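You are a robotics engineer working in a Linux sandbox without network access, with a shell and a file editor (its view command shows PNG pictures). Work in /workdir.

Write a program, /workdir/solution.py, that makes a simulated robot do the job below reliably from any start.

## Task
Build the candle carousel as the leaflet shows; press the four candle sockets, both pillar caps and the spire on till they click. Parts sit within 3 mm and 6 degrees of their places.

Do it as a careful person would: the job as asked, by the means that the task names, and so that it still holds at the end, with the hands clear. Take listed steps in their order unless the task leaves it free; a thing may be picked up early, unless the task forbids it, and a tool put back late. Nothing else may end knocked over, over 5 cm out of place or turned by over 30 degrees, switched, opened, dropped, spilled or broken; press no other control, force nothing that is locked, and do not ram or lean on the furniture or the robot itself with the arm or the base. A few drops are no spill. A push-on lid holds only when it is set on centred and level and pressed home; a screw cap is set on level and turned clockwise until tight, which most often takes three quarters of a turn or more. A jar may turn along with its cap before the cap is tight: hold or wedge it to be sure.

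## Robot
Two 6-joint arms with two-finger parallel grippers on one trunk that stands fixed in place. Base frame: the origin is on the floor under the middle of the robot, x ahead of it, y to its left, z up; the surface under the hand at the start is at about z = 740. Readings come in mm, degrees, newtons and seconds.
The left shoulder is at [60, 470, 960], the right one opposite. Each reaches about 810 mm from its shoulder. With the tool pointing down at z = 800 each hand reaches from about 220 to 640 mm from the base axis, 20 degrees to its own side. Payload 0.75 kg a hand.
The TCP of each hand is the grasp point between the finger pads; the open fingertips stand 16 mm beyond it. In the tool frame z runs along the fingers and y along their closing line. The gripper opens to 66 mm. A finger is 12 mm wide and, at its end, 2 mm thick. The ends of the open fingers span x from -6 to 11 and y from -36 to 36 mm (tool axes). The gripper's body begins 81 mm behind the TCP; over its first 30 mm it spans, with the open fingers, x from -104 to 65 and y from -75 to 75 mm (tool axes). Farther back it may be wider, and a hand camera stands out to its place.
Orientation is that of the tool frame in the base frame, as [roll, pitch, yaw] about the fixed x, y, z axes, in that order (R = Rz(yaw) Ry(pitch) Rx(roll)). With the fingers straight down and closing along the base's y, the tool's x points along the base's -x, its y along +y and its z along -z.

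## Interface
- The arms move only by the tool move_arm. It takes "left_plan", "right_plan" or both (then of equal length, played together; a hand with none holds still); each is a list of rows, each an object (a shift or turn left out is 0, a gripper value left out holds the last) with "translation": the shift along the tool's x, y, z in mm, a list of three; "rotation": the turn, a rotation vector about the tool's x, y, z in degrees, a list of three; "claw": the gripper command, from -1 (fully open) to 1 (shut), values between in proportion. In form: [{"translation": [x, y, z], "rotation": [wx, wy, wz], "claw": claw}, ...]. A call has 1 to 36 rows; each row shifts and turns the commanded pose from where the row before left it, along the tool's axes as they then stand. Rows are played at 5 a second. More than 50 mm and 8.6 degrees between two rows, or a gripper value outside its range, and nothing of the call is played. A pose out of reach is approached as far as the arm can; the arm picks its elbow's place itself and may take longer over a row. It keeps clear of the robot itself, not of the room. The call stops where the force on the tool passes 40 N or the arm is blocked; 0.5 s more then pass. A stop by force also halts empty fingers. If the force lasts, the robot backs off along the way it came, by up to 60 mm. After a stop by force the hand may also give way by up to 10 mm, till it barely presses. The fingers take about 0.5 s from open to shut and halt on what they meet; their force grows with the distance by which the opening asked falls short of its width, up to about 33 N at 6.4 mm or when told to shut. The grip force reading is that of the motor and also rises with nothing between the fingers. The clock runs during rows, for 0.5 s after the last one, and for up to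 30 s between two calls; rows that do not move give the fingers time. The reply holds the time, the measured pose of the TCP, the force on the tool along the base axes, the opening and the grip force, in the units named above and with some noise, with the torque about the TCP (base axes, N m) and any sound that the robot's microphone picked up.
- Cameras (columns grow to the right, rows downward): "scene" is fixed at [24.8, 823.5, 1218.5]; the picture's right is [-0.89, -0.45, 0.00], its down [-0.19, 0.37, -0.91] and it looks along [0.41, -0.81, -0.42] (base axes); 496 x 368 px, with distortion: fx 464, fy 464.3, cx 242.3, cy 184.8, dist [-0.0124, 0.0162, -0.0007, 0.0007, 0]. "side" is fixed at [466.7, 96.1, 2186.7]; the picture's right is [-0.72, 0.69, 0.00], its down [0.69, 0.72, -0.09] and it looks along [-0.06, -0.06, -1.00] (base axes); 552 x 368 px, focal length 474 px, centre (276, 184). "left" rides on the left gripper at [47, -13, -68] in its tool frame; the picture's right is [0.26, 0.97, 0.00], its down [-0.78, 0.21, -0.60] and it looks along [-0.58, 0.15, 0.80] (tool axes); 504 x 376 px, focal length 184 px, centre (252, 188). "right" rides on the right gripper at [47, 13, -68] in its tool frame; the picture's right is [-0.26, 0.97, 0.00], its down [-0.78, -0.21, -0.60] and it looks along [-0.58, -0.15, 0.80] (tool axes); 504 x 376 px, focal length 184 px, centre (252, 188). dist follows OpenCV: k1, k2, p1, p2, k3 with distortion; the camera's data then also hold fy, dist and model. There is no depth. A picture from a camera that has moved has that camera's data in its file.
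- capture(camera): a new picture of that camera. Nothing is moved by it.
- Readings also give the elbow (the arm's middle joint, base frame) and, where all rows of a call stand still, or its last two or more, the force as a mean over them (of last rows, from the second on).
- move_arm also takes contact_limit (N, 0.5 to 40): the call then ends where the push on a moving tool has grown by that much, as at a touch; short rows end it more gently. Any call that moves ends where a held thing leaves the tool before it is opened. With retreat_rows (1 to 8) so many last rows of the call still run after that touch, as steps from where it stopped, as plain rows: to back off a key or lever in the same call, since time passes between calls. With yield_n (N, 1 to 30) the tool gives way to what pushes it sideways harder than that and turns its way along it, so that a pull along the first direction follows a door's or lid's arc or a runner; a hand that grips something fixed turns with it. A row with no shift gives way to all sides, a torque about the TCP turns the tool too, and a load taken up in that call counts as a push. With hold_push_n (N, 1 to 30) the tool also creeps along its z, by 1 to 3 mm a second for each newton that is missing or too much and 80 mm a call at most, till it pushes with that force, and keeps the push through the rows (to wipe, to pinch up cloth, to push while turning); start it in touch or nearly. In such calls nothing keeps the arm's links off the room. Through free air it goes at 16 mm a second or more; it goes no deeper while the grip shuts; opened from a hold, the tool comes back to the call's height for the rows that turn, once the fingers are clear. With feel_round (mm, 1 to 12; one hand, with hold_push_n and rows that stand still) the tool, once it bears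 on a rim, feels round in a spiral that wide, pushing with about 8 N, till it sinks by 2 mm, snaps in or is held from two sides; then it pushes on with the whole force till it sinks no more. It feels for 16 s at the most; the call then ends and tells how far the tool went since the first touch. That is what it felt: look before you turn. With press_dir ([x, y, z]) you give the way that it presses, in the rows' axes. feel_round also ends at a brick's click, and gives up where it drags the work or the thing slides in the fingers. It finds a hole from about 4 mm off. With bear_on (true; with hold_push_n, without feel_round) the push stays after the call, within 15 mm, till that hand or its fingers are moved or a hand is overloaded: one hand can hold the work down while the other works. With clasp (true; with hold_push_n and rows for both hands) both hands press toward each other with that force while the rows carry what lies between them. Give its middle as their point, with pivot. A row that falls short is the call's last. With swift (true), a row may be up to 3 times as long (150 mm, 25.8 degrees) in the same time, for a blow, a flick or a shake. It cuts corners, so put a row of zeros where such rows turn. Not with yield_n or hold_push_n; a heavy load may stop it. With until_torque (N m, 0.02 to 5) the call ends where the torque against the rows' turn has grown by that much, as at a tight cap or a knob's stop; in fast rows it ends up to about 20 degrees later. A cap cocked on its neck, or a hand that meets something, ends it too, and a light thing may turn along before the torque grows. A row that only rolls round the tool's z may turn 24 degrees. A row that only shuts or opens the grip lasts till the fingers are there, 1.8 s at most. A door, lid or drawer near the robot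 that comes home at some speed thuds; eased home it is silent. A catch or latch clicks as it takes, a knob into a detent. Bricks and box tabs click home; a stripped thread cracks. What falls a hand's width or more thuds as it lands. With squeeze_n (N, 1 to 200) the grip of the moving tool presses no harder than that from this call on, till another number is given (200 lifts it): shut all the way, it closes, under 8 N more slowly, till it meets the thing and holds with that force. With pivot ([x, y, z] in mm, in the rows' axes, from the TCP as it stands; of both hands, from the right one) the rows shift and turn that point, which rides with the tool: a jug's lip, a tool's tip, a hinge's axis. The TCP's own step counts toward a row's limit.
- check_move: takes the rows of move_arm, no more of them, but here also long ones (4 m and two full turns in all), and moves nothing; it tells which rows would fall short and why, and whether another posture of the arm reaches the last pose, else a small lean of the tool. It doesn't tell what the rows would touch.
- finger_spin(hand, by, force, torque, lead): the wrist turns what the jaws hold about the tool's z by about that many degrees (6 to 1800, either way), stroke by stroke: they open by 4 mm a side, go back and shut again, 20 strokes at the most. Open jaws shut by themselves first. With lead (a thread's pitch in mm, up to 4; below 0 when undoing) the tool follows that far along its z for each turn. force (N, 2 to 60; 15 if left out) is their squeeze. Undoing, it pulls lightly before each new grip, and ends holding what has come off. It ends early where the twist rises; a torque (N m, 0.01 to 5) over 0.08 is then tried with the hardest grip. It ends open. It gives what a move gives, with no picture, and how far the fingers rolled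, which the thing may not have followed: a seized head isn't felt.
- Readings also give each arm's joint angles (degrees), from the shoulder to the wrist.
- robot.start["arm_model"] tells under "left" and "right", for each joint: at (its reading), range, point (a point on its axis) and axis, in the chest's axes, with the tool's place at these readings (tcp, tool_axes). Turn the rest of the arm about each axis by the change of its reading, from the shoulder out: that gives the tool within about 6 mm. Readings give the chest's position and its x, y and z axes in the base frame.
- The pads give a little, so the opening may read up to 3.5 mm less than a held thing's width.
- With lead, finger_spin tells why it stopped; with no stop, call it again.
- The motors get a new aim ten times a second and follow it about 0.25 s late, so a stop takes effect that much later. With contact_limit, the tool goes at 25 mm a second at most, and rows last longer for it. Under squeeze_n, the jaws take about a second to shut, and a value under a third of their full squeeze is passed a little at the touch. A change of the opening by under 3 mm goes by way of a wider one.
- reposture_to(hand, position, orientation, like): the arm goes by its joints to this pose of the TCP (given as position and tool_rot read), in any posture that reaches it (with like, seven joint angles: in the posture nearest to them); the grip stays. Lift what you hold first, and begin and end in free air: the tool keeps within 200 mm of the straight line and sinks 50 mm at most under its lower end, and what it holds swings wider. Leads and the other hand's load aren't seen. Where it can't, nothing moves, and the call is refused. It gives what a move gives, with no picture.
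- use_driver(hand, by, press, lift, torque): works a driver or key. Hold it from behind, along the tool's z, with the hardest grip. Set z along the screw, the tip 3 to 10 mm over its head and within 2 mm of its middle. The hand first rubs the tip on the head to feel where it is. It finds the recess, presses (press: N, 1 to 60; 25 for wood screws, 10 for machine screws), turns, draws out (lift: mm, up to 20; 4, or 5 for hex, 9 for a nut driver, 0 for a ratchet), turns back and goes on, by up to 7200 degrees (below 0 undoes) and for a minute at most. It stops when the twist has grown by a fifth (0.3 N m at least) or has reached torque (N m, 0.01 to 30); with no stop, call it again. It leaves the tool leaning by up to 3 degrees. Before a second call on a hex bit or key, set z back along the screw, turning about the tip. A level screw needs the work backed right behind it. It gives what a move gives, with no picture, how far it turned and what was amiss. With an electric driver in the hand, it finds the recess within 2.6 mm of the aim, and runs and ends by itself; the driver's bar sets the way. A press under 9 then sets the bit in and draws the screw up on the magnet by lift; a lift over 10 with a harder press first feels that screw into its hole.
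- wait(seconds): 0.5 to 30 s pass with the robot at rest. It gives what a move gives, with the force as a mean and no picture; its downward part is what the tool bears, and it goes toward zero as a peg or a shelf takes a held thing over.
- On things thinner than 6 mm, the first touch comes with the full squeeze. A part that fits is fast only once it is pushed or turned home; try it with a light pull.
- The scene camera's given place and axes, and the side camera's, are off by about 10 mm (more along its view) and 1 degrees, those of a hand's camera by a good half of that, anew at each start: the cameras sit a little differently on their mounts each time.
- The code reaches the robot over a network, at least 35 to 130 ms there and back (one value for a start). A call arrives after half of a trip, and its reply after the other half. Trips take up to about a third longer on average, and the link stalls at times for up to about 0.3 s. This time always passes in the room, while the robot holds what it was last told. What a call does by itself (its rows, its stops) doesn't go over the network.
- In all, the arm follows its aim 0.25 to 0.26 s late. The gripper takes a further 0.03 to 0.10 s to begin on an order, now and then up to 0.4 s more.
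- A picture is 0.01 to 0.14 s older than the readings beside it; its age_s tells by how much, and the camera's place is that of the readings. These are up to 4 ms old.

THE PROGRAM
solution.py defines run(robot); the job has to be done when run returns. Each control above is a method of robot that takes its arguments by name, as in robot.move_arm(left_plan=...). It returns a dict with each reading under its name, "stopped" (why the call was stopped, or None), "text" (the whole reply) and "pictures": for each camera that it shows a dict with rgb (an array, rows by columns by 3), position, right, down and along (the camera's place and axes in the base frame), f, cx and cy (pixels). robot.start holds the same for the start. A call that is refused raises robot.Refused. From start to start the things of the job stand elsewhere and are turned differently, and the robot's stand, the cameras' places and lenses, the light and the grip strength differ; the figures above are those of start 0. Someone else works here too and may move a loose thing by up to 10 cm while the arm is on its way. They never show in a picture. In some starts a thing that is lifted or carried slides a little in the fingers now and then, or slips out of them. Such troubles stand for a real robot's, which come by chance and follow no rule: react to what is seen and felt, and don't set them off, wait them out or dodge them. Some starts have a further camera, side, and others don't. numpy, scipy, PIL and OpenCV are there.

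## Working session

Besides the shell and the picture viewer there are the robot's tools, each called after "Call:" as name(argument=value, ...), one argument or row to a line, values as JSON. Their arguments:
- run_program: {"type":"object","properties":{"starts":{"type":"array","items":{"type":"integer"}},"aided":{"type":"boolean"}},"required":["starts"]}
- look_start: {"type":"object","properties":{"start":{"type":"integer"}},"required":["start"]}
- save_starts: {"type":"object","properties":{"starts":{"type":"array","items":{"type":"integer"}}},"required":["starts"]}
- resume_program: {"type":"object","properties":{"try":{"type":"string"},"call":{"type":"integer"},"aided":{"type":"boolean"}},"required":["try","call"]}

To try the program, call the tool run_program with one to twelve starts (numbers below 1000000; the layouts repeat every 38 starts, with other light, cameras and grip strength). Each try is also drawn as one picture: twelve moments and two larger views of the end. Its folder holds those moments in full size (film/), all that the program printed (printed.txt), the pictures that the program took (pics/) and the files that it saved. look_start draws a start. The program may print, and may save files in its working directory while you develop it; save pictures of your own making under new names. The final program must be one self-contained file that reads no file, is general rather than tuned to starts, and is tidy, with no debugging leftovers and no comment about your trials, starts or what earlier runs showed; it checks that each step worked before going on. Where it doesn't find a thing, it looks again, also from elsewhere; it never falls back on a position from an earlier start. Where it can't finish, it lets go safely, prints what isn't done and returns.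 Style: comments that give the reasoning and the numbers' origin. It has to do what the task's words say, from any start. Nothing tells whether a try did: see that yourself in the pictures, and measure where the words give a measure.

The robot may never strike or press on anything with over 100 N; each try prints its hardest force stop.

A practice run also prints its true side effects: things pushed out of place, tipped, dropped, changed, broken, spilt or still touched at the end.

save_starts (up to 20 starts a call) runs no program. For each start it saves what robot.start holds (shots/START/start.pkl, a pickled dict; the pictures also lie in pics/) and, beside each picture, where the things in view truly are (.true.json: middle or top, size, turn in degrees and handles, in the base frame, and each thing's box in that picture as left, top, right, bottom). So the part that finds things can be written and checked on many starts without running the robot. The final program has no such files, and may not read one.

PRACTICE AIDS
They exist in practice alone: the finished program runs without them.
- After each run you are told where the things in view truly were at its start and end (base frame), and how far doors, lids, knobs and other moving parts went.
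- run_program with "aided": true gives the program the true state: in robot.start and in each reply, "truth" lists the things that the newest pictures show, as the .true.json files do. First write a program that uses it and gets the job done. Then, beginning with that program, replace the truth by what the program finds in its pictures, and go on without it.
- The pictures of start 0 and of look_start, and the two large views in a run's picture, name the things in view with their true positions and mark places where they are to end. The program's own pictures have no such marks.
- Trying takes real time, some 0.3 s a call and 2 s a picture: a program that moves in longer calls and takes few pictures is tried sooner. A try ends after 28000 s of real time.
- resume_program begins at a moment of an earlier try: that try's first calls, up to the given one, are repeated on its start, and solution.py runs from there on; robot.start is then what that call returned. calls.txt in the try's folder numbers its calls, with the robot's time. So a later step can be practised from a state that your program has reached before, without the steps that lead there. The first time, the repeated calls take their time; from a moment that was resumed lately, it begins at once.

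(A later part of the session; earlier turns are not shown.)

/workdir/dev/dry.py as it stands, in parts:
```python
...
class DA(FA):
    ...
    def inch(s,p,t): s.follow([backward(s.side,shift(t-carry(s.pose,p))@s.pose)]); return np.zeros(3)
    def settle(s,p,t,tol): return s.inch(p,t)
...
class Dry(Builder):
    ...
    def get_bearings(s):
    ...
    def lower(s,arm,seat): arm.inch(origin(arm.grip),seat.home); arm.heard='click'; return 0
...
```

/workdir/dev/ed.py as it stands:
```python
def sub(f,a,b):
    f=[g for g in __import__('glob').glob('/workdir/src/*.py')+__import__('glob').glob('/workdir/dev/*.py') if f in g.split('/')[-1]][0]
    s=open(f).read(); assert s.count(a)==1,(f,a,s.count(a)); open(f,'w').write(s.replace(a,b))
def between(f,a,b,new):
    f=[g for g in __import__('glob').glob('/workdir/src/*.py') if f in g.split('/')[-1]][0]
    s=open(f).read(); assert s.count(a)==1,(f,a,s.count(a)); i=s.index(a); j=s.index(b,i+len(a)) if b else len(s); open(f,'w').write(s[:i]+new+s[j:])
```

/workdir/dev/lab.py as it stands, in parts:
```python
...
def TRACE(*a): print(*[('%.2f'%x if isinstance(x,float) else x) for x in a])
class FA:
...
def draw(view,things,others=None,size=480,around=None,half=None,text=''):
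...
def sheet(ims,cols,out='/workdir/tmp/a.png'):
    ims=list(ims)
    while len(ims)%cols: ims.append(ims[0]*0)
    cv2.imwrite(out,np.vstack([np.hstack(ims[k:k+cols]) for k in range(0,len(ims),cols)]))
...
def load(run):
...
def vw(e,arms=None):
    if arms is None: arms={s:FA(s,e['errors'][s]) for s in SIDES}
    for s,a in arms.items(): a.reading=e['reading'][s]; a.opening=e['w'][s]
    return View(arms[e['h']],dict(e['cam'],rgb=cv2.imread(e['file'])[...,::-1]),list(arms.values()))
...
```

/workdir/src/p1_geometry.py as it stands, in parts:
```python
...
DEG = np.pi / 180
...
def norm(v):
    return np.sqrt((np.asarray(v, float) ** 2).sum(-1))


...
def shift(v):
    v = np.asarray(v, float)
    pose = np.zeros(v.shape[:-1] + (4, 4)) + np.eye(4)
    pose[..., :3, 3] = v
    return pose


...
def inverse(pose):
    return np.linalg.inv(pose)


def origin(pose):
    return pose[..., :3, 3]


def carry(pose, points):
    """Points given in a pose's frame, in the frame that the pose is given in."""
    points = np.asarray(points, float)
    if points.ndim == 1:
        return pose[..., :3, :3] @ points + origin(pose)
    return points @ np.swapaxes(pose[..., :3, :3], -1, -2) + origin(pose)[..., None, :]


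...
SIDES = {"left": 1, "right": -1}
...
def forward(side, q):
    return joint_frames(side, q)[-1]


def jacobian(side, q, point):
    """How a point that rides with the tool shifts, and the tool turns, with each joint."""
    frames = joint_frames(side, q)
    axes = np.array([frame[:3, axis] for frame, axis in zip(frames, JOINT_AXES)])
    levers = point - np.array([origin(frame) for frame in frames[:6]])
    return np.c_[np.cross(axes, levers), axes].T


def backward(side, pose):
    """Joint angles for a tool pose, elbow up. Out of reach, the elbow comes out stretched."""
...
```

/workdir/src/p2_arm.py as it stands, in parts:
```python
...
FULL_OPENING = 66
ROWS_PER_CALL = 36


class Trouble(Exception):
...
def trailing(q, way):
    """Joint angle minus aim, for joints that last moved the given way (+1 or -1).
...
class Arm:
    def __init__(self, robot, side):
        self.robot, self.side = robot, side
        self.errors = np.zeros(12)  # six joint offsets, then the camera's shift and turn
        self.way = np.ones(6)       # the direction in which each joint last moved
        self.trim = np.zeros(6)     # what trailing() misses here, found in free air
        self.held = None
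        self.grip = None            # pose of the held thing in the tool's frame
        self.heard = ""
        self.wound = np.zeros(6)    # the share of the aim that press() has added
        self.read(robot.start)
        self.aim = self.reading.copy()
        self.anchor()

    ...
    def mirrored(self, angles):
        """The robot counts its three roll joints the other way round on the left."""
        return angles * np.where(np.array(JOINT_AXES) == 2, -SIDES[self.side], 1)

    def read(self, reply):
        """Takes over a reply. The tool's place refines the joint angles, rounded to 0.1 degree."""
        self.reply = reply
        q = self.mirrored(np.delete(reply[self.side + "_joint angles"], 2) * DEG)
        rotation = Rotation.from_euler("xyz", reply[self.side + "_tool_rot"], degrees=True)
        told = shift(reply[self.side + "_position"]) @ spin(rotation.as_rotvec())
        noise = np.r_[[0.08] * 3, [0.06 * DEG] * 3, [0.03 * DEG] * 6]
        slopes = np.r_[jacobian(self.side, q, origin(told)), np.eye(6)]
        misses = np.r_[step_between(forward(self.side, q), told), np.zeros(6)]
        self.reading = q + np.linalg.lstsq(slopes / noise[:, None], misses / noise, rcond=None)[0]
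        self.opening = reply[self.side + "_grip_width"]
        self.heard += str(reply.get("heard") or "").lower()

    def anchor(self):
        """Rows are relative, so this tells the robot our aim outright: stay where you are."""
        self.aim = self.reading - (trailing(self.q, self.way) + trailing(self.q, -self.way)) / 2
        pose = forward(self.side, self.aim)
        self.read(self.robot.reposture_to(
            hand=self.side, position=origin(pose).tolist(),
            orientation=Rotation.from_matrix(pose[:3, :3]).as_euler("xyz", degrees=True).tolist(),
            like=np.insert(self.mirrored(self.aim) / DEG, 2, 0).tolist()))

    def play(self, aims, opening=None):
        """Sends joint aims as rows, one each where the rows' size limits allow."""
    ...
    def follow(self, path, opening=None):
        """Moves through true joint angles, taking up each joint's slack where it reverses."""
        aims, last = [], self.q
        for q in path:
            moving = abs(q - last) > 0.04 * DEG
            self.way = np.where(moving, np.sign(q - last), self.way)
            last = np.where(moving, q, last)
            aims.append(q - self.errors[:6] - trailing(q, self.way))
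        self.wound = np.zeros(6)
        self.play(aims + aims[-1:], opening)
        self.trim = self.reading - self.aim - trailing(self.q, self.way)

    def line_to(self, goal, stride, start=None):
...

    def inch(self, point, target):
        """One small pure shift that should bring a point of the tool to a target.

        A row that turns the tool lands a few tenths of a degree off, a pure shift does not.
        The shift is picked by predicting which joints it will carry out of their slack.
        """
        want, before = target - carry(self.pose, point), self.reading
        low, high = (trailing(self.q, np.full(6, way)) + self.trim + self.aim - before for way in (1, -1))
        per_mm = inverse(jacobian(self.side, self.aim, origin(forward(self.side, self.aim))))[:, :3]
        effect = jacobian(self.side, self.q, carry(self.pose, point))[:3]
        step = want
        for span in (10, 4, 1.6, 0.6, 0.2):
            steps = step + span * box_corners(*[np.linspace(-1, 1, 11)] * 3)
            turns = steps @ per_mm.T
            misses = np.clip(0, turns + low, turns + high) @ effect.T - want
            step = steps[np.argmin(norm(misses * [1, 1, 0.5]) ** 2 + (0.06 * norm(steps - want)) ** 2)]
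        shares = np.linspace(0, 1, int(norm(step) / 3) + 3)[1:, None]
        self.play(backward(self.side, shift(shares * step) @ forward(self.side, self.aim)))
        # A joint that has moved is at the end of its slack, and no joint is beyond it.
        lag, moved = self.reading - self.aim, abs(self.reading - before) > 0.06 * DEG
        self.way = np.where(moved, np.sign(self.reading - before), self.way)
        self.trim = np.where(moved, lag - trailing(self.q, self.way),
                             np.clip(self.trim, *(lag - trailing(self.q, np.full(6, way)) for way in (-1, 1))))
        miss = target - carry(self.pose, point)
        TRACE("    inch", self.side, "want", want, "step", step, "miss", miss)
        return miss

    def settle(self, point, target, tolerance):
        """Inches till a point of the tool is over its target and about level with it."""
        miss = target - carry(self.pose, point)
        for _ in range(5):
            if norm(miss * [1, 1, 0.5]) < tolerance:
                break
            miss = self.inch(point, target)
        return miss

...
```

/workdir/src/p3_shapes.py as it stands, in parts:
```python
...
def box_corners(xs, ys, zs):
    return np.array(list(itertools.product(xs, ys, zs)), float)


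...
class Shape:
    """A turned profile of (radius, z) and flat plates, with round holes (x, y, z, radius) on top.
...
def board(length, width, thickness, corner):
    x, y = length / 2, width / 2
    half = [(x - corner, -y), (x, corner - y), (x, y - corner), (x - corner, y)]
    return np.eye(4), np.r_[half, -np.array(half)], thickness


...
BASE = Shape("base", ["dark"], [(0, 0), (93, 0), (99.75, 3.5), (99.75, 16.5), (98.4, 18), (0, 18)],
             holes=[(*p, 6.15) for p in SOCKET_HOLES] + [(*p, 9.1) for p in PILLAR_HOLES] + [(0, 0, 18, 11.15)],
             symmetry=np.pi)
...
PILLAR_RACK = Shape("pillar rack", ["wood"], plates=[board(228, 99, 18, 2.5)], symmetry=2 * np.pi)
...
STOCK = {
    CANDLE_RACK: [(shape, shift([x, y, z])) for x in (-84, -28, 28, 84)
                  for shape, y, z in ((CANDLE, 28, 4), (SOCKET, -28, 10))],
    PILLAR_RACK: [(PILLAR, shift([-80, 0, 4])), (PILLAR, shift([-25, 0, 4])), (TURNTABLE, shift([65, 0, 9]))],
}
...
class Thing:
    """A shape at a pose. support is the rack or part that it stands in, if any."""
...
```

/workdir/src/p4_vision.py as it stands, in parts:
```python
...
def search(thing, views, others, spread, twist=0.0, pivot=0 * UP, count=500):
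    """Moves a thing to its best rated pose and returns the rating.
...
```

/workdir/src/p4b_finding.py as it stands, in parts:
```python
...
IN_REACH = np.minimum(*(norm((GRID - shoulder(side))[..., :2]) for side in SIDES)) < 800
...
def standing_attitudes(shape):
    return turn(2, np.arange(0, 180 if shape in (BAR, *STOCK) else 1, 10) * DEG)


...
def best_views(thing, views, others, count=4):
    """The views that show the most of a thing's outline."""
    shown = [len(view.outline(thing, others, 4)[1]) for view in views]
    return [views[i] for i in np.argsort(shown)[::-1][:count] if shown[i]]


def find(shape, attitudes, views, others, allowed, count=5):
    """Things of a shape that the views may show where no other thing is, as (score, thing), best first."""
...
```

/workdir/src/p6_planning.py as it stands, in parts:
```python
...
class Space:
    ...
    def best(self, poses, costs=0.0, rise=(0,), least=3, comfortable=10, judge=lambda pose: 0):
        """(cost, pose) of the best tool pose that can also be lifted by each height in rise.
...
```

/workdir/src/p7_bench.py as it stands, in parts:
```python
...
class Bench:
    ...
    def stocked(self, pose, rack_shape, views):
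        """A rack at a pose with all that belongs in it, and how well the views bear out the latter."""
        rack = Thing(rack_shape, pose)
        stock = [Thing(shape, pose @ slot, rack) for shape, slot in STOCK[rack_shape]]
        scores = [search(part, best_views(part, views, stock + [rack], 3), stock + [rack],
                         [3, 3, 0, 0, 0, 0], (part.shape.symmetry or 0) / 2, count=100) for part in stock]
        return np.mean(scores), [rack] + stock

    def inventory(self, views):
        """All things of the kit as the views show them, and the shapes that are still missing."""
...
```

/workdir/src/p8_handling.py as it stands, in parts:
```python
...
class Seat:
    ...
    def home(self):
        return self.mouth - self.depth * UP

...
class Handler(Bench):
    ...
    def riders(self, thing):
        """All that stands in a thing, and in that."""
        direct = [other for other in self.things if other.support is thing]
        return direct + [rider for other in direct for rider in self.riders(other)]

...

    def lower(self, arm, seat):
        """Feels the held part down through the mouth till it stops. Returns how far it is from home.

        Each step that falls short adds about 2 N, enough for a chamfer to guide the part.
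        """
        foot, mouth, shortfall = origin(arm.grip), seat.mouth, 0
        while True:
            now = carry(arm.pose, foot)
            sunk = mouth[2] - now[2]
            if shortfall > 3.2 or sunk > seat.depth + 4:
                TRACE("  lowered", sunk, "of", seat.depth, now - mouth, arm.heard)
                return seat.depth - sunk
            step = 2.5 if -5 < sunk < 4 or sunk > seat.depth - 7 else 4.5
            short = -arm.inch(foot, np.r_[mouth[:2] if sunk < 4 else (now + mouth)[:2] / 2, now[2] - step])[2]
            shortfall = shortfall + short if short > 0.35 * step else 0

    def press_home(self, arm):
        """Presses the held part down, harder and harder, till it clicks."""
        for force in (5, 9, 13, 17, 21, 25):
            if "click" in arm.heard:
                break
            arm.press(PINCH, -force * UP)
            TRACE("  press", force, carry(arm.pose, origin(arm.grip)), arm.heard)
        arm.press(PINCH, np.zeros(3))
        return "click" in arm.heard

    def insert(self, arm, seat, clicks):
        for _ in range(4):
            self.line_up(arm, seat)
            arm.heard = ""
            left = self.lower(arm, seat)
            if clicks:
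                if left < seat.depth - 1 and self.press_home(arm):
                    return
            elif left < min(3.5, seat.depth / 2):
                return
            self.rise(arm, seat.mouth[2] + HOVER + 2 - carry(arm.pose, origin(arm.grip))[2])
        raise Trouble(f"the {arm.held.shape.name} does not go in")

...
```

```bash
cd /workdir; sed -n '/STATION/,$p' runs/013_start0/trace.txt | cut -c1-150 | head -170
```

```text
STATION [444.0 21.4 740.0] [404.0 20.0 740.0] -2.50
  travel right [380.0 -470.0 1000.0] gap 36.20 miss [1.9 -1.1 -1.5 -0.2 0.0 0.1] t 168.40
  viewpoint left 1.67 194.23 0.00
  travel left [450.6 58.0 882.0] gap 45.00 miss [-0.8 0.5 0.3 0.0 0.2 0.2] t 174.50
  #26 left
   measure base 0.84 [-0.1 -0.2 -0.0]
   fit base [0.1 0.0 0.3 -0.1 0.1 -0.0] [98.6]
  travel left [445.3 19.8 782.0] gap 32.32 miss [0.2 1.5 0.0 0.2 -0.0 -0.2] t 180.00
    inch left want [0.2 1.5 -4.0] step [3.3 4.2 -4.0] miss [0.3 -0.6 0.6]
    inch left want [0.3 -0.6 -2.5] step [1.8 -2.2 1.9] miss [-0.3 -0.7 -0.7]
    inch left want [-0.3 -0.7 -2.5] step [-2.8 -3.5 -2.5] miss [-0.2 0.9 -0.3]
    inch left want [-0.2 0.9 -2.5] step [3.1 3.0 -3.1] miss [-1.1 0.1 -0.3]
    inch left want [-1.1 0.1 -2.5] step [-5.2 -1.0 -0.1] miss [1.5 0.1 0.9]
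    inch left want [0.8 0.1 -2.5] step [2.6 3.7 -6.9] miss [-0.4 0.2 -1.1]
    inch left want [0.2 0.1 -2.5] step [0.4 -0.1 -3.1] miss [-0.4 -0.2 -1.8]
    inch left want [-0.1 -0.0 -2.5] step [0.2 0.3 -2.5] miss [-0.4 0.3 -2.5]
  lowered 7.23 of 5 [0.6 -0.3 -7.2] 
    inch left want [-20.0 -0.7 0.0] step [-17.7 -7.4 16.4] miss [-12.5 -4.6 -0.1]
    inch left want [-19.9 -4.8 -0.1] step [-19.9 -4.4 -0.4] miss [-6.0 -5.4 -1.8]
    inch left want [-18.7 -5.8 -1.8] step [-18.8 -5.2 -2.0] miss [-7.3 -3.4 -2.5]
    inch left want [-7.3 -3.4 -2.5] step [-7.3 -3.1 -2.5] miss [-3.6 -1.7 -2.6]
    inch left want [-3.6 -1.7 -2.6] step [-3.9 -1.0 -4.3] miss [-3.4 -1.3 -2.5]
    inch left want [-3.4 -1.3 -2.5] step [-3.6 -0.8 -3.3] miss [-3.4 -1.3 -2.5]
    inch left want [-3.4 -1.3 -2.5] step [-3.6 -0.7 -3.3] miss [-3.4 -1.1 -2.3]
    inch left want [-3.4 -1.1 -2.3] step [-3.5 -0.7 -2.6] miss [-3.5 -0.9 -2.2]
  viewpoint left 1.90 228.86 0.00
  travel left [381.1 87.5 895.6] gap 36.80 miss [-1.0 2.2 -3.9 0.5 0.0 -0.1] t 210.50
  #27 left
   measure base 0.81 [8.3 1.7 -0.7]
   fit base [0.1 0.1 0.4 0.1 0.0 0.0] [98.8]
DRAWN [412.3 21.8 739.9] -1.33
MOVE candle socket left cost 2.87 grasp 3 [293.4 207.3 748.9] [468.0 -36.5 757.9] final
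  viewpoint left 2.24 147.00 0.00
  travel left [244.4 172.0 798.0] gap 36.07 miss [-1.3 3.3 -2.3 0.9 0.0 0.1] t 217.50
  #28 left
   measure candle socket 0.42 [0.7 0.3 0.0]
   fit candle socket [-0.1 -0.4 -0.1 -1.2 1.1 -0.0] [74.7]
  travel left [292.9 206.9 802.1] gap 20.88 miss [-1.3 1.9 -0.8 0.5 -0.0 0.0] t 222.10
  #29 left
   measure candle socket 0.54 [-0.6 -0.3 -0.1]
   fit candle socket [0.0 -0.0 0.9 1.2 -1.1 0.0] [85.6]
    inch left want [-0.6 1.8 -3.5] step [1.2 3.4 -3.5] miss [-0.4 0.3 0.5]
  shut 16.60 [-0.4 0.3 0.5] moved [0.6 0.6 -1.4]
  travel left [467.6 -35.8 794.7] gap 15.01 miss [-0.9 -1.7 3.0 0.2 -0.0 0.2] t 237.30
  viewpoint right 3.32 197.36 0.00
  travel right [394.8 -114.4 822.5] gap 28.85 miss [-1.5 -1.0 -1.6 -0.1 0.1 0.1] t 242.90
  #30 right
  #31 left
  #32 right
   fit base [0.5 -0.7 1.4 0.2 -0.1 0.3] [96.1]
   fit candle socket [-0.2 0.6 1.6 -0.6 -2.7 1.9] [76.1]
   gauge 0.36 off [0.6 2.1 10.8] lean 3.21 [np.float64(0.1)]
  #33 left
  #34 right
   fit base [-0.4 0.4 -1.0 0.1 0.0 -0.0] [95.9]
   fit candle socket [-0.2 0.0 1.3 -1.0 -1.5 -0.4] [74.5]
   gauge 0.38 off [1.1 -0.2 13.8] lean 1.01 [np.float64(0.2)]
    inch left want [-1.1 0.2 0.0] step [-2.5 -4.0 5.8] miss [1.8 0.1 -0.1]
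    inch left want [1.8 0.1 -0.1] step [4.7 2.5 -0.1] miss [-0.3 -0.5 -1.9]
    inch left want [-0.3 -0.5 -1.9] step [-3.1 -3.2 -1.7] miss [-0.4 0.2 0.3]
    inch left want [-0.4 0.2 -4.5] step [0.3 -0.6 -4.1] miss [0.0 0.4 -0.6]
    inch left want [0.0 0.4 -2.5] step [-1.3 2.3 -0.5] miss [-0.5 1.0 -1.9]
    inch left want [-0.5 1.0 -2.5] step [-0.3 0.9 -1.9] miss [-0.6 0.6 -0.0]
    inch left want [-0.6 0.6 -2.5] step [-0.6 0.6 -2.7] miss [-0.5 0.5 -1.2]
    inch left want [-0.5 0.5 -2.5] step [-1.4 0.0 -3.2] miss [-0.6 0.8 -1.9]
    inch left want [-0.6 0.8 -2.5] step [-0.3 1.0 -2.3] miss [-0.6 0.5 -2.1]
  lowered 3.93 of 8 [0.6 -0.5 -3.9] 
  press 5 [467.9 -36.4 753.9] 
  press 9 [467.6 -35.8 753.6] 
  press 13 [466.8 -34.2 750.6] snap
  press 17 [466.3 -33.9 750.5] snap
  press 21 [466.0 -33.6 750.5] snap
  press 25 [465.9 -33.3 750.3] snap
  #35 left
  #36 right
   fit base [0.6 -0.8 -0.4 0.2 -0.9 0.9] [36.2]
   fit candle socket [-0.2 -0.1 1.5 -2.4 -1.8 -3.6] [82.1]
   gauge 0.42 off [-3.0 4.5 10.0] lean 3.81 [np.float64(1.0)]
  #37 left
  #38 right
   fit base [0.0 -1.1 -0.4 -0.1 -1.3 0.6] [37.5]
   fit candle socket [0.0 0.0 0.9 -1.0 -1.4 0.2] [81.9]
   gauge 0.44 off [-0.3 0.2 11.5] lean 0.11 [np.float64(2.2)]
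    inch left want [0.3 -0.2 -2.5] step [0.3 0.1 -2.5] miss [0.5 -0.5 0.4]
    inch left want [0.5 -0.5 -2.5] step [1.5 -1.6 2.1] miss [1.0 -1.4 0.3]
    inch left want [1.0 -1.4 -2.5] step [0.7 -1.6 -2.5] miss [0.8 -0.8 1.6]
    inch left want [0.4 -0.4 -2.5] step [1.6 0.4 -2.5] miss [-0.0 0.6 -1.3]
    inch left want [0.2 0.1 -2.5] step [-0.1 -0.6 -2.4] miss [-0.3 0.7 -2.4]
  lowered 7.75 of 8 [0.1 -0.8 -7.8] 
  press 5 [470.2 -37.7 751.0] 
  press 9 [470.2 -37.7 750.0] 
  press 13 [470.3 -37.6 749.9] 
  press 17 [470.1 -37.3 750.0] 
  press 21 [470.1 -37.2 749.9] 
  press 25 [469.9 -37.0 749.9] 
  #39 left
  #40 right
   fit base [-0.5 -1.8 -0.5 0.8 -0.9 1.2] [28.1]
   fit candle socket [0.4 -0.3 1.0 -1.8 -2.5 -2.3] [81.7]
   gauge 0.44 off [-1.3 1.3 10.8] lean 0.34 [np.float64(3.4)]
  #41 left
  #42 right
   fit base [3.3 -3.3 -0.0 0.7 -0.1 3.7] [42.7]
   fit candle socket [-0.1 0.4 2.0 -1.1 -2.8 0.5] [73.0]
   gauge 0.43 off [-9.0 1.0 8.2] lean 0.67 [np.float64(3.8)]
  #43 left
  #44 right
   fit base [0.7 -1.1 1.2 1.0 -0.3 1.4] [34.4]
   fit candle socket [-0.1 -0.0 1.8 -2.0 -2.6 -0.2] [77.7]
   gauge 0.45 off [-4.2 -0.0 9.0] lean 0.65 [np.float64(4.7)]
  #45 left
  #46 right
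   fit base [-0.9 -1.3 0.3 0.8 -1.0 0.1] [35.8]
   fit candle socket [0.1 -0.2 1.5 -2.0 -2.5 -1.1] [77.5]
   gauge 0.44 off [-1.0 1.8 10.2] lean 0.62 [np.float64(6.0)]
  #47 left
  #48 right
   fit base [-0.1 -0.4 0.7 0.4 -0.5 0.2] [33.9]
   fit candle socket [0.1 -0.1 1.6 -1.8 -2.7 -1.1] [76.1]
   gauge 0.43 off [-0.5 0.9 10.0] lean 0.30 [np.float64(6.6)]
    inch left want [1.3 -1.8 -2.5] step [1.7 -2.4 2.3] miss [-0.2 2.5 -5.0]
  lowered 1.67 of 8 [-1.1 -0.7 -1.7] 
  press 5 [474.1 -37.8 752.8] 
  press 9 [474.2 -37.6 751.2] 
  press 13 [473.0 -36.0 750.2] 
  press 17 [472.6 -35.2 749.9] 
  press 21 [472.1 -34.5 749.8] 
  press 25 [472.1 -34.5 749.8] 
  #49 left
  #50 right
   fit base [-2.1 -0.1 0.5 0.7 0.6 0.8] [28.7]
   fit candle socket [0.1 -0.1 1.7 -2.0 -2.8 -1.0] [75.9]
   gauge 0.44 off [-3.3 0.7 24.9] lean 1.96 [np.float64(6.8)]
  #51 left
  #52 right
   fit base [-0.1 -1.3 -0.4 -0.8 -0.6 1.1] [34.4]
   fit candle socket [-0.2 -0.1 2.1 -2.6 -2.6 -0.0] [76.4]
   gauge 0.46 off [-0.8 0.6 15.9] lean 0.93 [np.float64(6.5)]
    inch left want [0.8 -0.6 -0.9] step [0.6 -0.4 3.8] miss [0.5 -0.4 -3.0]
    inch left want [0.5 -0.4 -3.0] step [-0.1 -0.3 -1.4] miss [0.4 -0.2 -2.4]
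    inch left want [0.4 -0.2 -2.4] step [-1.9 -1.8 -2.5] miss [0.3 -0.3 -0.8]
    inch left want [0.3 -0.3 -4.5] step [1.3 0.8 -4.9] miss [-0.7 0.9 -2.8]
    inch left want [-0.7 0.9 -4.5] step [-6.9 -6.5 -12.8] miss [2.9 4.5 8.2]
    inch left want [1.5 2.3 -2.5] step [-6.7 -5.5 -1.7] miss [6.0 5.7 -0.3]
    inch left want [3.7 4.0 -2.5] step [-0.5 -0.2 8.2] miss [8.4 5.2 -5.1]
  lowered 6.08 of 8 [-12.2 -9.2 -6.1] 
  press 5 [463.1 -46.3 752.2] 
  press 9 [462.1 -45.3 750.0] 
  press 13 [461.7 -44.8 750.1] 
  press 17 [461.7 -44.6 750.2] 
  press 21 [461.4 -44.3 750.2] 
  press 25 [460.8 -43.5 750.1] 
Traceback (most recent call last):
  File "solution.py", line 1829, in run
    Builder(robot).build()
    ~~~~~~~~~~~~~~~~~~~~^^
  File "solution.py", line 1812, in build
    sockets = self.step(SOCKET, [(base, hole) for hole in SOCKET_HOLES])
  File "solution.py", line 1802, in step
    done = self.advance(shape, seats)
  File "solution.py", line 1791, in advance
    self.put(arm, seat, HANDLING[shape].clicks)
    ~~~~~~~~^^^^^^^^^^^^^^^^^^^^^^^^^^^^^^^^^^^
  File "solution.py", line 1578, in put
    self.insert(arm, seat, clicks)
    ~~~~~~~~~~~^^^^^^^^^^^^^^^^^^^
  File "solution.py", line 1560, in insert
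    raise Trouble(f"the {arm.held.shape.name} does not go in")
<run_path>.Trouble: the candle socket does not go in
```

View /workdir/runs/013_start0/film.png

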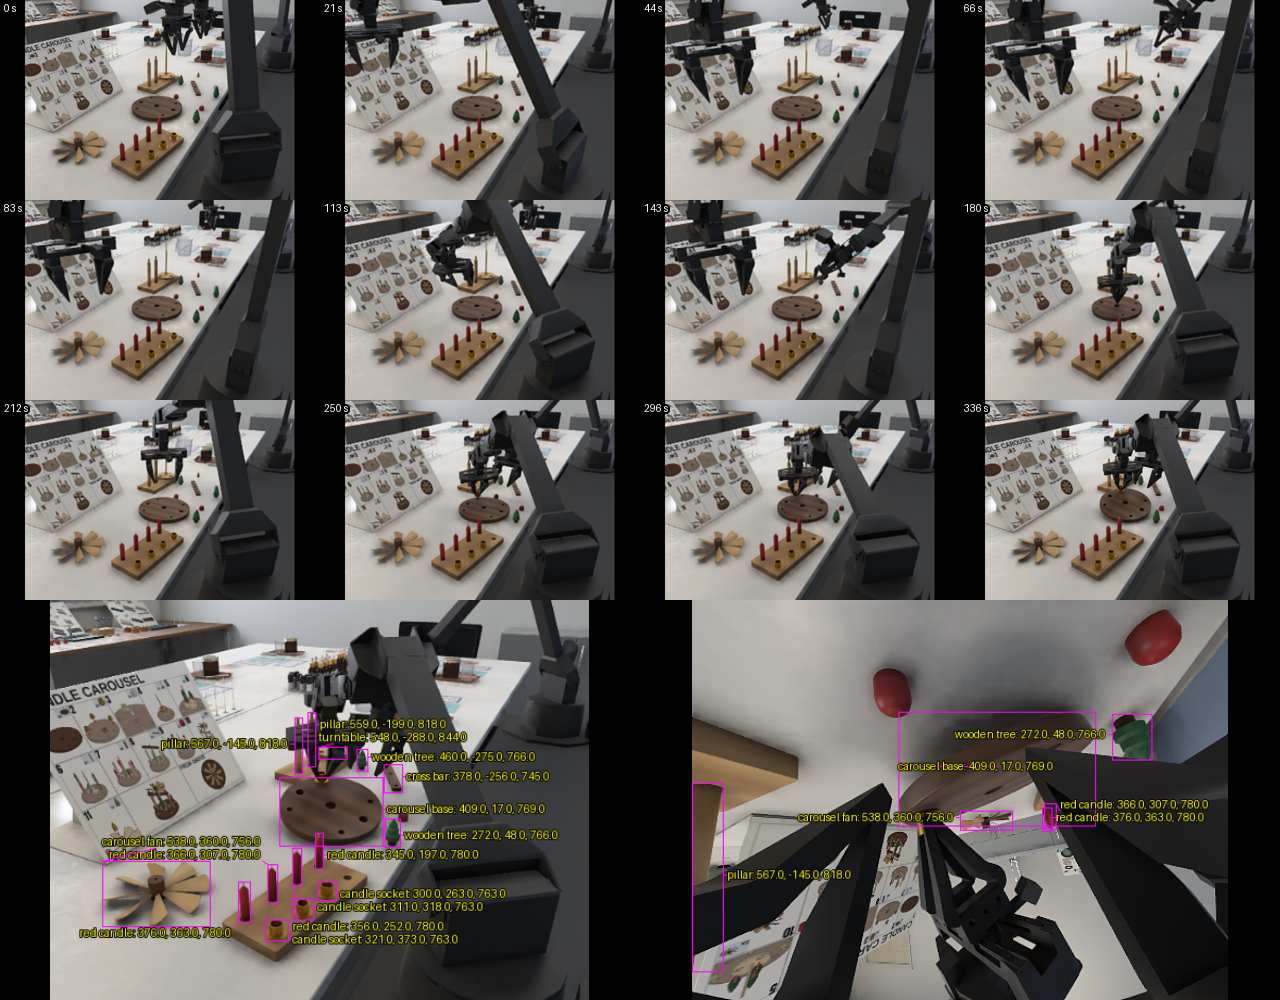

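```bash
cd /workdir; sed -n '/STATION/,$p' runs/013_start12/trace.txt | cut -c1-150 | grep -v '^    [~a-zA-Z].*[(~]' | head -60; echo; sed -n '/STATION/,$p' runs/013_start3/trace.txt | cut -c1-150 | head -32; echo; grep -v travel runs/013_start7/trace.txt | grep -v '#' | cut -c1-150 | head -40
```

```text
STATION [546.9 13.6 740.0] [404.0 4.0 740.0] 75.66
  travel right [380.0 -470.0 1000.0] gap 27.04 miss [-1.0 1.0 -0.1 0.1 0.1 -0.1] t 157.60
  viewpoint left 2.13 206.51 0.00
  travel left [508.7 55.3 880.7] gap 45.00 miss [-0.0 1.3 1.5 0.4 -0.1 0.0] t 164.00
  #24 left
   measure base 0.81 [-0.1 -0.3 -0.3]
   fit base [-0.3 0.2 0.5 -0.1 0.0 0.2] [95.3]
  travel left [544.3 14.9 781.8] gap 30.39 miss [-0.1 1.8 -0.7 0.5 0.2 -0.1] t 169.70
    inch left want [-0.2 1.9 -4.7] step [1.6 6.4 -1.4] miss [-0.9 -1.6 0.6]
    inch left want [-0.9 -1.6 0.6] step [-3.0 -5.6 2.2] miss [2.6 -0.3 1.3]
    inch left want [2.6 -0.3 1.3] step [4.5 3.0 -4.4] miss [-0.1 -0.5 0.5]
    inch left want [-0.1 -0.5 -2.5] step [-0.9 0.8 -5.9] miss [-1.3 0.2 0.6]
    inch left want [-1.3 0.2 -2.5] step [-4.2 -2.1 -2.2] miss [0.1 1.1 -0.9]
    inch left want [0.1 1.1 -2.5] step [3.9 2.6 -1.7] miss [-0.9 -1.1 0.5]
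    inch left want [-0.9 -1.1 -2.5] step [-2.0 -5.4 2.1] miss [0.4 2.1 -2.6]
    inch left want [0.4 2.1 -2.5] step [2.3 5.7 -3.7] miss [-1.1 -0.1 0.2]
    inch left want [-0.6 -0.0 -2.5] step [-0.8 0.8 -5.1] miss [-1.4 0.6 -2.6]
    inch left want [-1.0 0.3 -2.5] step [-0.9 0.6 -3.2] miss [-1.8 0.8 -2.2]
  lowered 6.04 of 5 [2.7 -1.1 -6.0] 
    inch left want [-20.0 -1.3 0.0] step [-18.0 -9.2 16.4] miss [-9.6 -6.0 -0.9]
    inch left want [-19.6 -6.7 -0.9] step [-19.0 -8.2 -0.1] miss [-7.3 -6.9 -2.0]
    inch left want [-19.5 -7.7 -2.0] step [-20.1 -7.4 -2.3] miss [-8.6 -4.3 -3.0]
    inch left want [-19.7 -5.0 -3.0] step [-20.3 -4.3 -3.3] miss [-1.6 -0.4 -3.3]
    inch left want [-19.9 -1.6 -3.3] step [-20.3 -0.8 -3.7] miss [-1.0 0.7 -3.9]
    inch left want [-20.0 -0.5 -3.9] step [-20.3 0.4 -4.1] miss [-2.2 0.6 -4.1]
    inch left want [-20.0 -0.6 -4.1] step [-20.3 0.5 -4.3] miss [-3.8 -0.4 -4.2]
    inch left want [-19.9 -1.5 -4.2] step [-20.2 -0.2 -4.3] miss [-6.4 -1.8 -4.5]
    inch left want [-19.9 -2.7 -4.5] step [-20.2 -1.1 -4.5] miss [-5.8 -2.6 -4.8]
    inch left want [-10.4 -2.9 -4.8] step [-11.4 -0.5 -8.4] miss [-9.4 -2.8 -4.7]
    inch left want [-9.4 -2.8 -4.7] step [-10.6 0.5 -9.5] miss [-8.7 -2.6 -4.6]
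    inch left want [-8.7 -2.6 -4.6] step [-10.0 1.1 -9.6] miss [-8.8 -2.5 -4.7]
Traceback (most recent call last):
  File "solution.py", line 1829, in run
  File "solution.py", line 1810, in build
  File "solution.py", line 1682, in prepare
  File "solution.py", line 1710, in draw_base
  File "solution.py", line 345, in inch
  File "solution.py", line 302, in play
<run_path>.Trouble: the left arm was stopped: stopped in row 6 (left hand): the arm was blocked (hand on something outside); the commanded pose is now


STATION [486.8 12.4 740.0] [452.0 4.0 740.0] 76.82
  travel right [380.0 -470.0 1000.0] gap 45.00 miss [1.8 1.2 -0.6 0.4 -0.0 0.3] t 165.70
  viewpoint left 1.76 198.22 0.00
  travel left [485.1 28.5 893.9] gap 45.00 miss [-0.2 1.3 0.3 0.3 0.1 -0.3] t 171.90
  #25 left
   measure base 0.87 [0.3 0.2 -0.0]
   fit base [0.0 -0.1 0.0 -0.0 -0.0 0.1] [98.6]
  travel left [486.8 13.1 781.8] gap 31.38 miss [1.7 -1.0 1.5 -0.5 0.2 0.3] t 177.20
    inch left want [1.7 -1.2 -2.5] step [6.0 -0.3 1.9] miss [-1.6 -0.6 -1.1]
    inch left want [-1.6 -0.6 -1.1] step [-5.4 -2.0 0.8] miss [0.3 -0.2 1.1]
    inch left want [0.3 -0.2 -2.5] step [1.8 -1.9 1.9] miss [1.6 0.5 -3.5]
  lowered -4.93 of 5 [-1.6 -0.5 4.9] 
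    inch left want [-19.4 -4.8 0.0] step [-18.7 -6.5 16.4] miss [-1.6 1.0 -3.3]
    inch left want [-17.3 -2.8 -3.3] step [-16.0 -5.3 -2.5] miss [-1.3 1.8 -1.8]
  viewpoint left 1.59 196.42 0.00
  travel left [433.3 20.5 889.4] gap 45.00 miss [0.8 -1.1 1.5 -0.4 -0.4 -0.1] t 192.50
  #26 left
   measure base 0.07 [-4.6 4.5 0.1]
Traceback (most recent call last):
  File "solution.py", line 1829, in run
    Builder(robot).build()
    ~~~~~~~~~~~~~~~~~~~~^^
  File "solution.py", line 1810, in build
    self.prepare()
    ~~~~~~~~~~~~^^
  File "solution.py", line 1682, in prepare
    self.draw_base(station)
    ~~~~~~~~~~~~~~^^^^^^^^^
  File "solution.py", line 1714, in draw_base
    self.inspect(arm, self.base, arm.pose)
    ~~~~~~~~~~~~^^^^^^^^^^^^^^^^^^^^^^^^^^
  File "solution.py", line 1430, in inspect

sighting left 0.99 [0.2 0.1 0.4 0.2 0.2 0.2]
sighting left 0.96 [0.7 0.2 0.8 0.2 0.3 0.3]
sighting left 0.95 [0.5 0.5 0.7 0.2 0.2 0.2]
sighting right 0.97 [0.2 0.4 0.7 0.5 0.3 0.2]
sighting right 0.97 [0.6 0.3 0.7 0.2 0.2 0.3]
sighting right 0.97 [0.6 0.9 0.8 0.2 0.2 0.3]
  viewpoint right -6.91 377.80 0.00
sighting right 0.98 [0.3 0.1 0.3 0.1 0.1 0.1]
  viewpoint right -6.83 353.04 0.00
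sighting right 0.97 [0.1 0.3 0.3 0.1 0.1 0.1]
  viewpoint right -6.40 366.78 0.00
sighting right 0.98 [0.4 0.1 0.5 0.2 0.2 0.2]
  viewpoint left -7.01 347.06 0.00
sighting left 0.98 [0.2 0.1 0.3 0.1 0.1 0.1]
  viewpoint left -6.78 351.76 0.00
sighting left 0.99 [0.1 0.2 0.3 0.1 0.1 0.1]
  viewpoint left -5.89 379.31 0.00
sighting left 0.97 [0.3 0.2 0.4 0.2 0.2 0.2]
    candidate candle rack [443.4 382.3 738.5] 0.68 0.50 4
    candidate candle rack [601.8 -184.9 739.8] 0.66 0.39 4
    candidate candle rack [603.7 -118.4 739.4] 0.38 0.27 4
    candidate candle rack [600.3 -239.5 739.7] 0.38 0.21 4
  rack candle rack 0.44
  rack pillar rack 0.15
    candidate fan [641.2 336.3 739.4] 0.53 0.51 4
    candidate fan [586.7 -138.2 740.0] 0.50 0.02 4
    candidate fan [617.3 -210.4 740.1] 0.50 0.05 4
    candidate fan [547.3 -646.3 739.8] 0.46 0.08 4
    candidate cross bar [462.3 -195.6 739.8] 0.81 0.65 4
    candidate cross bar [468.4 -159.7 740.7] 0.54 0.34 4
    candidate cross bar [454.7 -237.8 739.8] 0.52 0.31 4
    candidate cross bar [561.4 -210.1 740.5] 0.49 0.26 4
    candidate tree [454.3 49.7 740.3] 0.73 0.60 4
    candidate tree [537.4 -356.0 739.2] 0.64 0.62 4
    candidate tree [715.4 -255.9 739.4] 0.40 0.44 4
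    candidate tree [537.4 -356.1 739.1] 0.18 0.62 4
    candidate tree [454.1 50.1 740.2] 0.18 0.59 4
    candidate tree [537.4 -355.9 740.0] 0.12 0.60 4
    candidate pillar cap [365.2 -73.3 739.8] 0.67 0.53 4
    candidate pillar cap [362.3 75.4 740.3] 0.57 0.61 4
```

```bash
cd /workdir && nproc; free -g | head -2; ls runs/013_start0; sed -n 60,66p runs/013_start0/calls.txt | cut -c1-300; ls runs/011*; cat dev/dry.py
```

```text
2
               total        used        free      shared  buff/cache   available
Mem:               3           0           3           0           0           3
calls.txt
film
film.png
log.pkl
pics
printed.txt
solution.py
trace.txt
60 168.4 s move_arm
61 174.5 s move_arm
62 174.6 s capture
63 176.3 s move_arm
64 180.0 s move_arm
65 181.4 s move_arm
66 182.6 s move_arm
runs/011_start0:
calls.txt
film
film.png
log.pkl
pics
printed.txt
solution.py
trace.txt

runs/011_start1:
calls.txt
film
film.png
log.pkl
pics
printed.txt
solution.py
trace.txt

runs/011_start2:
calls.txt
film
film.png
log.pkl
pics
printed.txt
solution.py
trace.txt

runs/011_start3:
calls.txt
film
film.png
log.pkl
pics
printed.txt
solution.py
trace.txt

runs/011_start4:
calls.txt
film
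film.png
log.pkl
pics
printed.txt
solution.py
trace.txt

runs/011_start5:
calls.txt
film
film.png
log.pkl
pics
printed.txt
solution.py
trace.txt
"""plan-only run of the whole job on the things found in a logged survey"""
import sys; sys.path.insert(0,'/workdir/dev')
import lab
from lab import *
OUT=[]
lab.TRUTH=lambda p:''
def tr(*a):
    if a[0]=='MOVE': OUT.append('%s%s%.0f%s'%(a[1].split()[-1][:3],a[2][0].upper(),a[4],'' if a[-1]=='final' else '~'))
    if a[0]=='ASIDE': OUT.append('aside:%s%.0f'%(a[1].split()[-1][:3],a[3]))
    if a[0]=='TURN': OUT.append('turn%d/%.0f'%(a[4]*10,a[1]))
    if a[0]=='STATION': OUT.append('(%.0f,%.0f)->(%.0f,%.0f) y%.0f'%(*a[1][:2],*a[2][:2],a[3]))
    if a[0]=='  travel' and a[4]<3: OUT.append('gap%.0f'%a[4])
    if a[0]=='  viewpoint' and (a[4]>2.5 or a[3]>290): OUT.append('view%.0f/%.1f'%(a[3],a[4]))
    if VERB: print(*a)
VERB=os.environ.get('V'); lab.TRACE=tr
class DA(FA):
    line_to=Arm.line_to; reply={'clock':0}; rows=0
    def follow(s,path,opening=None):
        if joint_room(np.array(path)).min()<-6*DEG: OUT.append('limit%.0f'%(joint_room(np.array(path)).min()/DEG))
        s.reading=path[-1]-s.errors[:6]; DA.rows+=len(path)+4
    def set_opening(s,w,rows=1): s.opening=w or s.width; DA.rows+=5
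    def inch(s,p,t): s.follow([backward(s.side,shift(t-carry(s.pose,p))@s.pose)]); return np.zeros(3)
    def settle(s,p,t,tol): return s.inch(p,t)
    def press(s,*a): pass
class Dry(Builder):
    def __init__(s,run):
        s.arms=[DA(x) for x in SIDES]; s.floor=TABLE; s.random=np.random.default_rng(0); s.run=run
    def get_bearings(s):
        f=f'/workdir/tmp/inv_{s.run}.pkl'
        if not os.path.exists(f):
            L=load(s.run); L=[e for e in L if not e['things']]; A={x:FA(x,L[-1]['errors'][x]) for x in SIDES}; V=[vw(e,A) for e in L]
            s.base=find(BASE,standing_attitudes(BASE),V,[],IN_REACH,1)[0][1]
            T,m=s.inventory(V); print([x.name for x in m]) if m else 0
            pickle.dump(([(t.shape.name,t.pose,T.index(t.support) if t.support else None) for t in T],s.depth),open(f,'wb'))
        R,s.depth=pickle.load(open(f,'rb')); s.things=[Thing(SH[n],p) for n,p,_ in R]; s.base=s.things[0]
        for t,r in zip(s.things,R): t.support=None if r[2] is None else s.things[r[2]]
        for a in s.arms: a.reading=backward(a.side,survey_pose(a.side,*SURVEY[0])); a.width=0
    def picture(s,a): return None
    def measure(s,part,*a,**k):
        for x in s.arms: x.width=HANDLING[part.shape].width if part.shape in HANDLING else 0
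        return True
    def gauge(s,*a,**k): return True
    def audit(s,*a,**k): pass
    def lower(s,arm,seat): arm.inch(origin(arm.grip),seat.home); arm.heard='click'; return 0
if __name__=='__main__':
  for run in sys.argv[1:]:
    OUT.clear(); t=time.time(); DA.rows=0
    try: Dry(run).build()
    except Trouble as e: OUT.append('FAIL '+str(e))
    print(run[4:],' '.join(OUT),'| cpu %.0f rows %.0fs'%(time.time()-t,DA.rows/5),flush=True)
```

```bash
cd /workdir && cat > /tmp/e.py <<'EOF'
import sys; sys.path.insert(0,'/workdir/dev')
from ed import *
sub('p2',"""        self.trim = np.zeros(6)     # what trailing() misses here, found in free air
""","""        self.slack = None           # joint angle minus aim at both ends of each joint's slack
""")
sub('p2',"""        self.heard = ""
        self.wound""","""        self.clicked = False
        self.wound""")
sub('p2',"""        self.heard += str(reply.get("heard") or "").lower()
""","""        self.clicked |= any(sound in str(reply.get("heard")) for sound in ("snap", "click"))
        if reply.get("heard"): TRACE("  HEARD", reply["heard"])
""")
sub('p2',"""            like=np.insert(self.mirrored(self.aim) / DEG, 2, 0).tolist()))
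""","""            like=np.insert(self.mirrored(self.aim) / DEG, 2, 0).tolist()))
        self.slack, self.wound = trailing(self.q, BOTH_WAYS), np.zeros(6)
""")
sub('p2',"(trailing(self.q, self.way) + trailing(self.q, -self.way)) / 2","trailing(self.q, BOTH_WAYS).mean(0)")
sub('p2',"ROWS_PER_CALL = 36\n","ROWS_PER_CALL = 36\nBOTH_WAYS = np.array([[1], [-1]])\n")
sub('p2',"""        self.trim = self.reading - self.aim - trailing(self.q, self.way)
""","""        self.slack = trailing(self.q, BOTH_WAYS) + self.reading - self.aim - trailing(self.q, self.way)
""")
between('p2','    def inch(self','    def settle(self','''    def inch(self, point, target, free=True):
        """One small pure shift that, in free air, should bring a point of the tool to a target.

        A row that turns the tool lands a few tenths of a degree off, a pure shift does not.
        The shift is picked by predicting which joints it will carry out of their slack.
        """
        want, before = target - carry(self.pose, point), self.reading
        low, high = self.slack + self.aim - before
        per_mm = inverse(jacobian(self.side, self.aim, origin(forward(self.side, self.aim))))[:, :3]
        effect = jacobian(self.side, self.q, carry(self.pose, point))[:3]
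        step = want
        for span in (10, 4, 1.6, 0.6, 0.2):
            steps = step + span * box_corners(*[np.linspace(-1, 1, 11)] * 3)
            turns = steps @ per_mm.T
            misses = np.clip(0, turns + low, turns + high) @ effect.T - want
            step = steps[np.argmin(norm(misses * [1, 1, 0.5]) ** 2 + (0.08 * norm(steps - want)) ** 2)]
        shares = np.linspace(0, 1, int(norm(step) / 3) + 3)[1:, None]
        self.play(backward(self.side, shift(shares * step) @ forward(self.side, self.aim)))
        lag, moved = self.reading - self.aim, (self.reading - before) * BOTH_WAYS > 0.06 * DEG
        self.way = np.where(moved.any(0), np.sign(self.reading - before), self.way)
        if free:  # a joint that has moved is at one end of its slack, and no joint is beyond an end
            self.slack = np.where(moved | ((self.slack - lag) * BOTH_WAYS > 0), lag, self.slack)
        miss = target - carry(self.pose, point)
        TRACE("    inch", self.side, "want", want, "step", step, "miss", miss)
        return miss

''')
between('p8','    def lower(self','    def press_home(self','''    def lower(self, arm, seat):
        """Feels the held part down through the mouth till it stops. Returns how far it is from home.

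        It has stopped when it is 5 mm short of its aim: about 3.5 N, enough for a chamfer to guide it.
        """
        foot, mouth = origin(arm.grip), seat.mouth
        level = carry(arm.pose, foot)[2]
        while True:
            now = carry(arm.pose, foot)
            sunk = mouth[2] - now[2]
            if now[2] - level > 5 or sunk > seat.depth + 4:
                TRACE("  lowered", sunk, "of", seat.depth, now - mouth, arm.clicked)
                return seat.depth - sunk
            level -= 2.5 if -5 < sunk < 4 or sunk > seat.depth - 7 else 4.5
            arm.inch(foot, np.r_[mouth[:2] if sunk < 4 else (now + mouth)[:2] / 2, level], level > mouth[2] + 1)

''')
sub('p8','''            if "click" in arm.heard:
                break''','''            if arm.clicked:
                break''')
sub('p8','''origin(arm.grip)), arm.heard)''','''origin(arm.grip)), arm.clicked)''')
sub('p8','''        return "click" in arm.heard''','''        return arm.clicked''')
sub('p8','''            arm.heard = ""
''','''            arm.clicked = False
''')
sub('p7','''        rack = Thing(rack_shape, pose)
        stock = [Thing(shape, pose @ slot, rack) for shape, slot in STOCK[rack_shape]]
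        scores = [search(part, best_views(part, views, stock + [rack], 3), stock + [rack],
                         [3, 3, 0, 0, 0, 0], (part.shape.symmetry or 0) / 2, count=100) for part in stock]
''','''        rack = Thing(rack_shape, pose)
        search(rack, views, [], [10, 10, 0, 0, 0, 2 * DEG], count=200)
        stock = [Thing(shape, rack.pose @ slot, rack) for shape, slot in STOCK[rack_shape]]
        scores = [search(part, best_views(part, views, stock + [rack], 3), stock + [rack],
                         [5, 5, 0, 0, 0, 0], (part.shape.symmetry or 0) / 2, count=150) for part in stock]
''')
EOF
python /tmp/e.py; cat > tmp/t1.py <<'EOF'
import sys; sys.path.insert(0,'/workdir/dev')
from dry import *
import lab
lab.TRACE=lambda *a: print(*a) if 'rack' in str(a[:2]) else 0
d=Dry('013_start7'); L=load('013_start7'); A={x:FA(x,L[-1]['errors'][x]) for x in SIDES}; V=[vw(e,A) for e in L]
d.base=find(BASE,standing_attitudes(BASE),V,[],IN_REACH,1)[0][1]
T,m=d.inventory(V); print(m)
r=[t for t in T if t.shape is PILLAR_RACK]
if r:
  sheet([draw(v,r+d.__class__.riders(type('x',(),dict(things=T,riders=lambda s,t:[]))(),r[0]),T,size=400) for v in best_views(r[0],V,[],6)],3)
EOF
python tmp/t1.py
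```

```text
    candidate candle rack [443.99 382.26 738.38] 0.67501426 0.5050063241986569 4
    candidate candle rack [ 602.04 -185.18  739.76] 0.66321105 0.38788246529222664 4
    candidate candle rack [ 603.88 -118.43  739.48] 0.38150293 0.24799501656441958 4
    candidate candle rack [ 600.39 -239.67  739.79] 0.37544477 0.20501107761165177 4
  rack candle rack 0.432694161945858
  rack pillar rack 0.4746994009745278
[]
```

View /workdir/tmp/a.png

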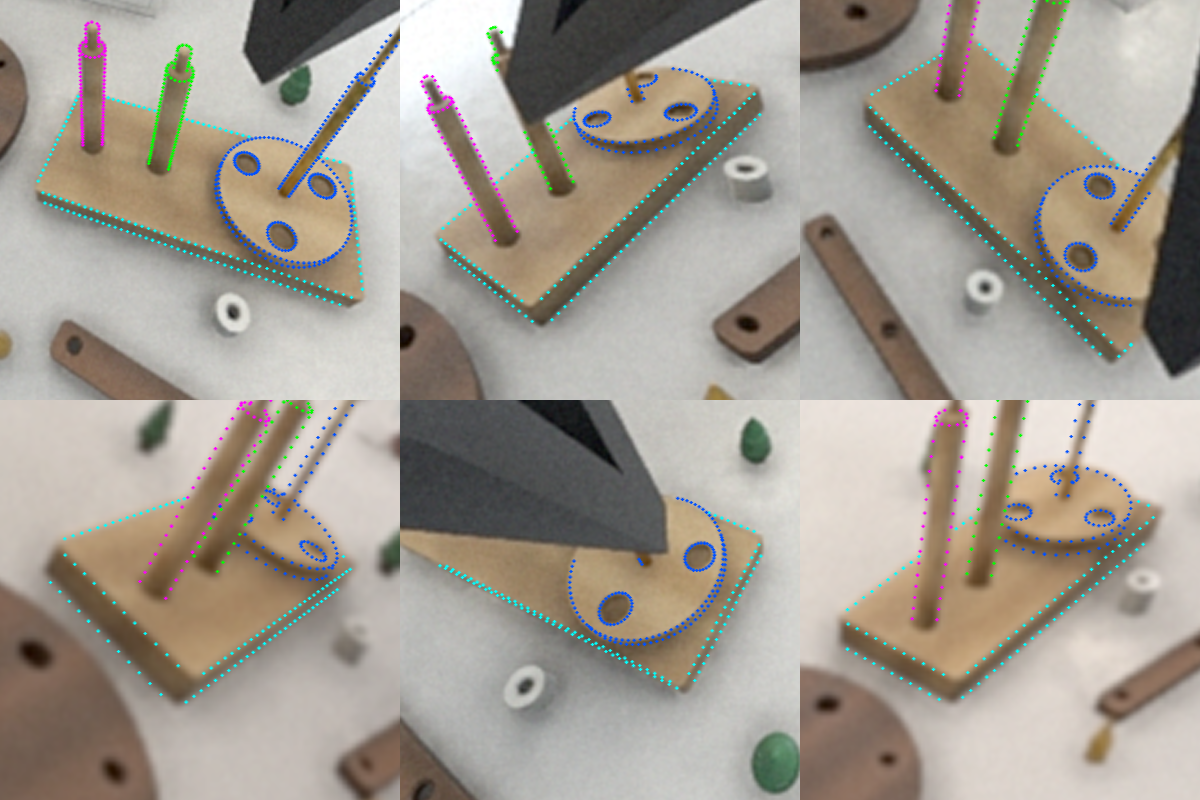

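```bash
cd /workdir && cat > tmp/t2.py <<'EOF'
import sys; sys.path.insert(0,'/workdir/dev')
from dry import *
import lab
lab.TRACE=lambda *a: 0
for run in sys.argv[1:]:
    d=Dry(run); d.get_bearings(); L=[e for e in load(run) if not e['things']]; A={x:FA(x,L[-1]['errors'][x]) for x in SIDES}; V=[vw(e,A) for e in L]
    out=[]
    for r in d.things:
        if r.shape in STOCK:
            near=best_views(r,V,d.things,5); best=[]
            O=[t for t in d.things if t is not r]
            for l in range(208,246,6):
              for w in range(88,118,5):
                t=Thing(Shape('r',['wood'],plates=[board(l,w,18,2.5)]),r.pose)
                best.append((search(t,near,O,[7,7,0,0,0,1.5*DEG],count=100),l,w,t.pose))
            b=max(best,key=lambda x:x[0]); out.append('%s %.2f %d %d off %s'%(r.shape.name,*b[:3],np.mean([carry(inverse(b[3]),origin(t.pose))-origin(s[1]) for t,s in zip(d.riders(r),STOCK[r.shape])],0)))
    print(run,*out,flush=True)
EOF
(python tmp/t2.py 013_start7 013_start0 013_start3 > tmp/o1 &  python tmp/t2.py 013_start12 012_start5 012_start2 > tmp/o2; wait); cat tmp/o1 tmp/o2
```

```text
013_start7 candle rack 0.72 220 98 off [ 0.55 -0.58  0.  ] pillar rack 0.51 226 98 off [-5.49 -0.12  0.  ]
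013_start0 candle rack 0.70 220 98 off [ 0.37 -0.41  0.  ] pillar rack 0.54 232 98 off [-4.78  0.4   0.  ]
013_start3 candle rack 0.70 220 93 off [ 0.29 -2.94  0.  ] pillar rack 0.56 232 98 off [-4.75  0.25  0.  ]
013_start12 candle rack 0.60 220 93 off [ 0.81 -3.34  0.  ] pillar rack 0.52 232 98 off [-4.34  0.27  0.  ]
012_start5 candle rack 0.70 220 103 off [-0.03  1.48  0.  ] pillar rack 0.49 220 98 off [-0.12  0.31  0.  ]
012_start2 candle rack 0.68 220 88 off [ 0.73 -6.15  0.  ] pillar rack 0.47 220 98 off [0.2  0.53 0.  ]
```

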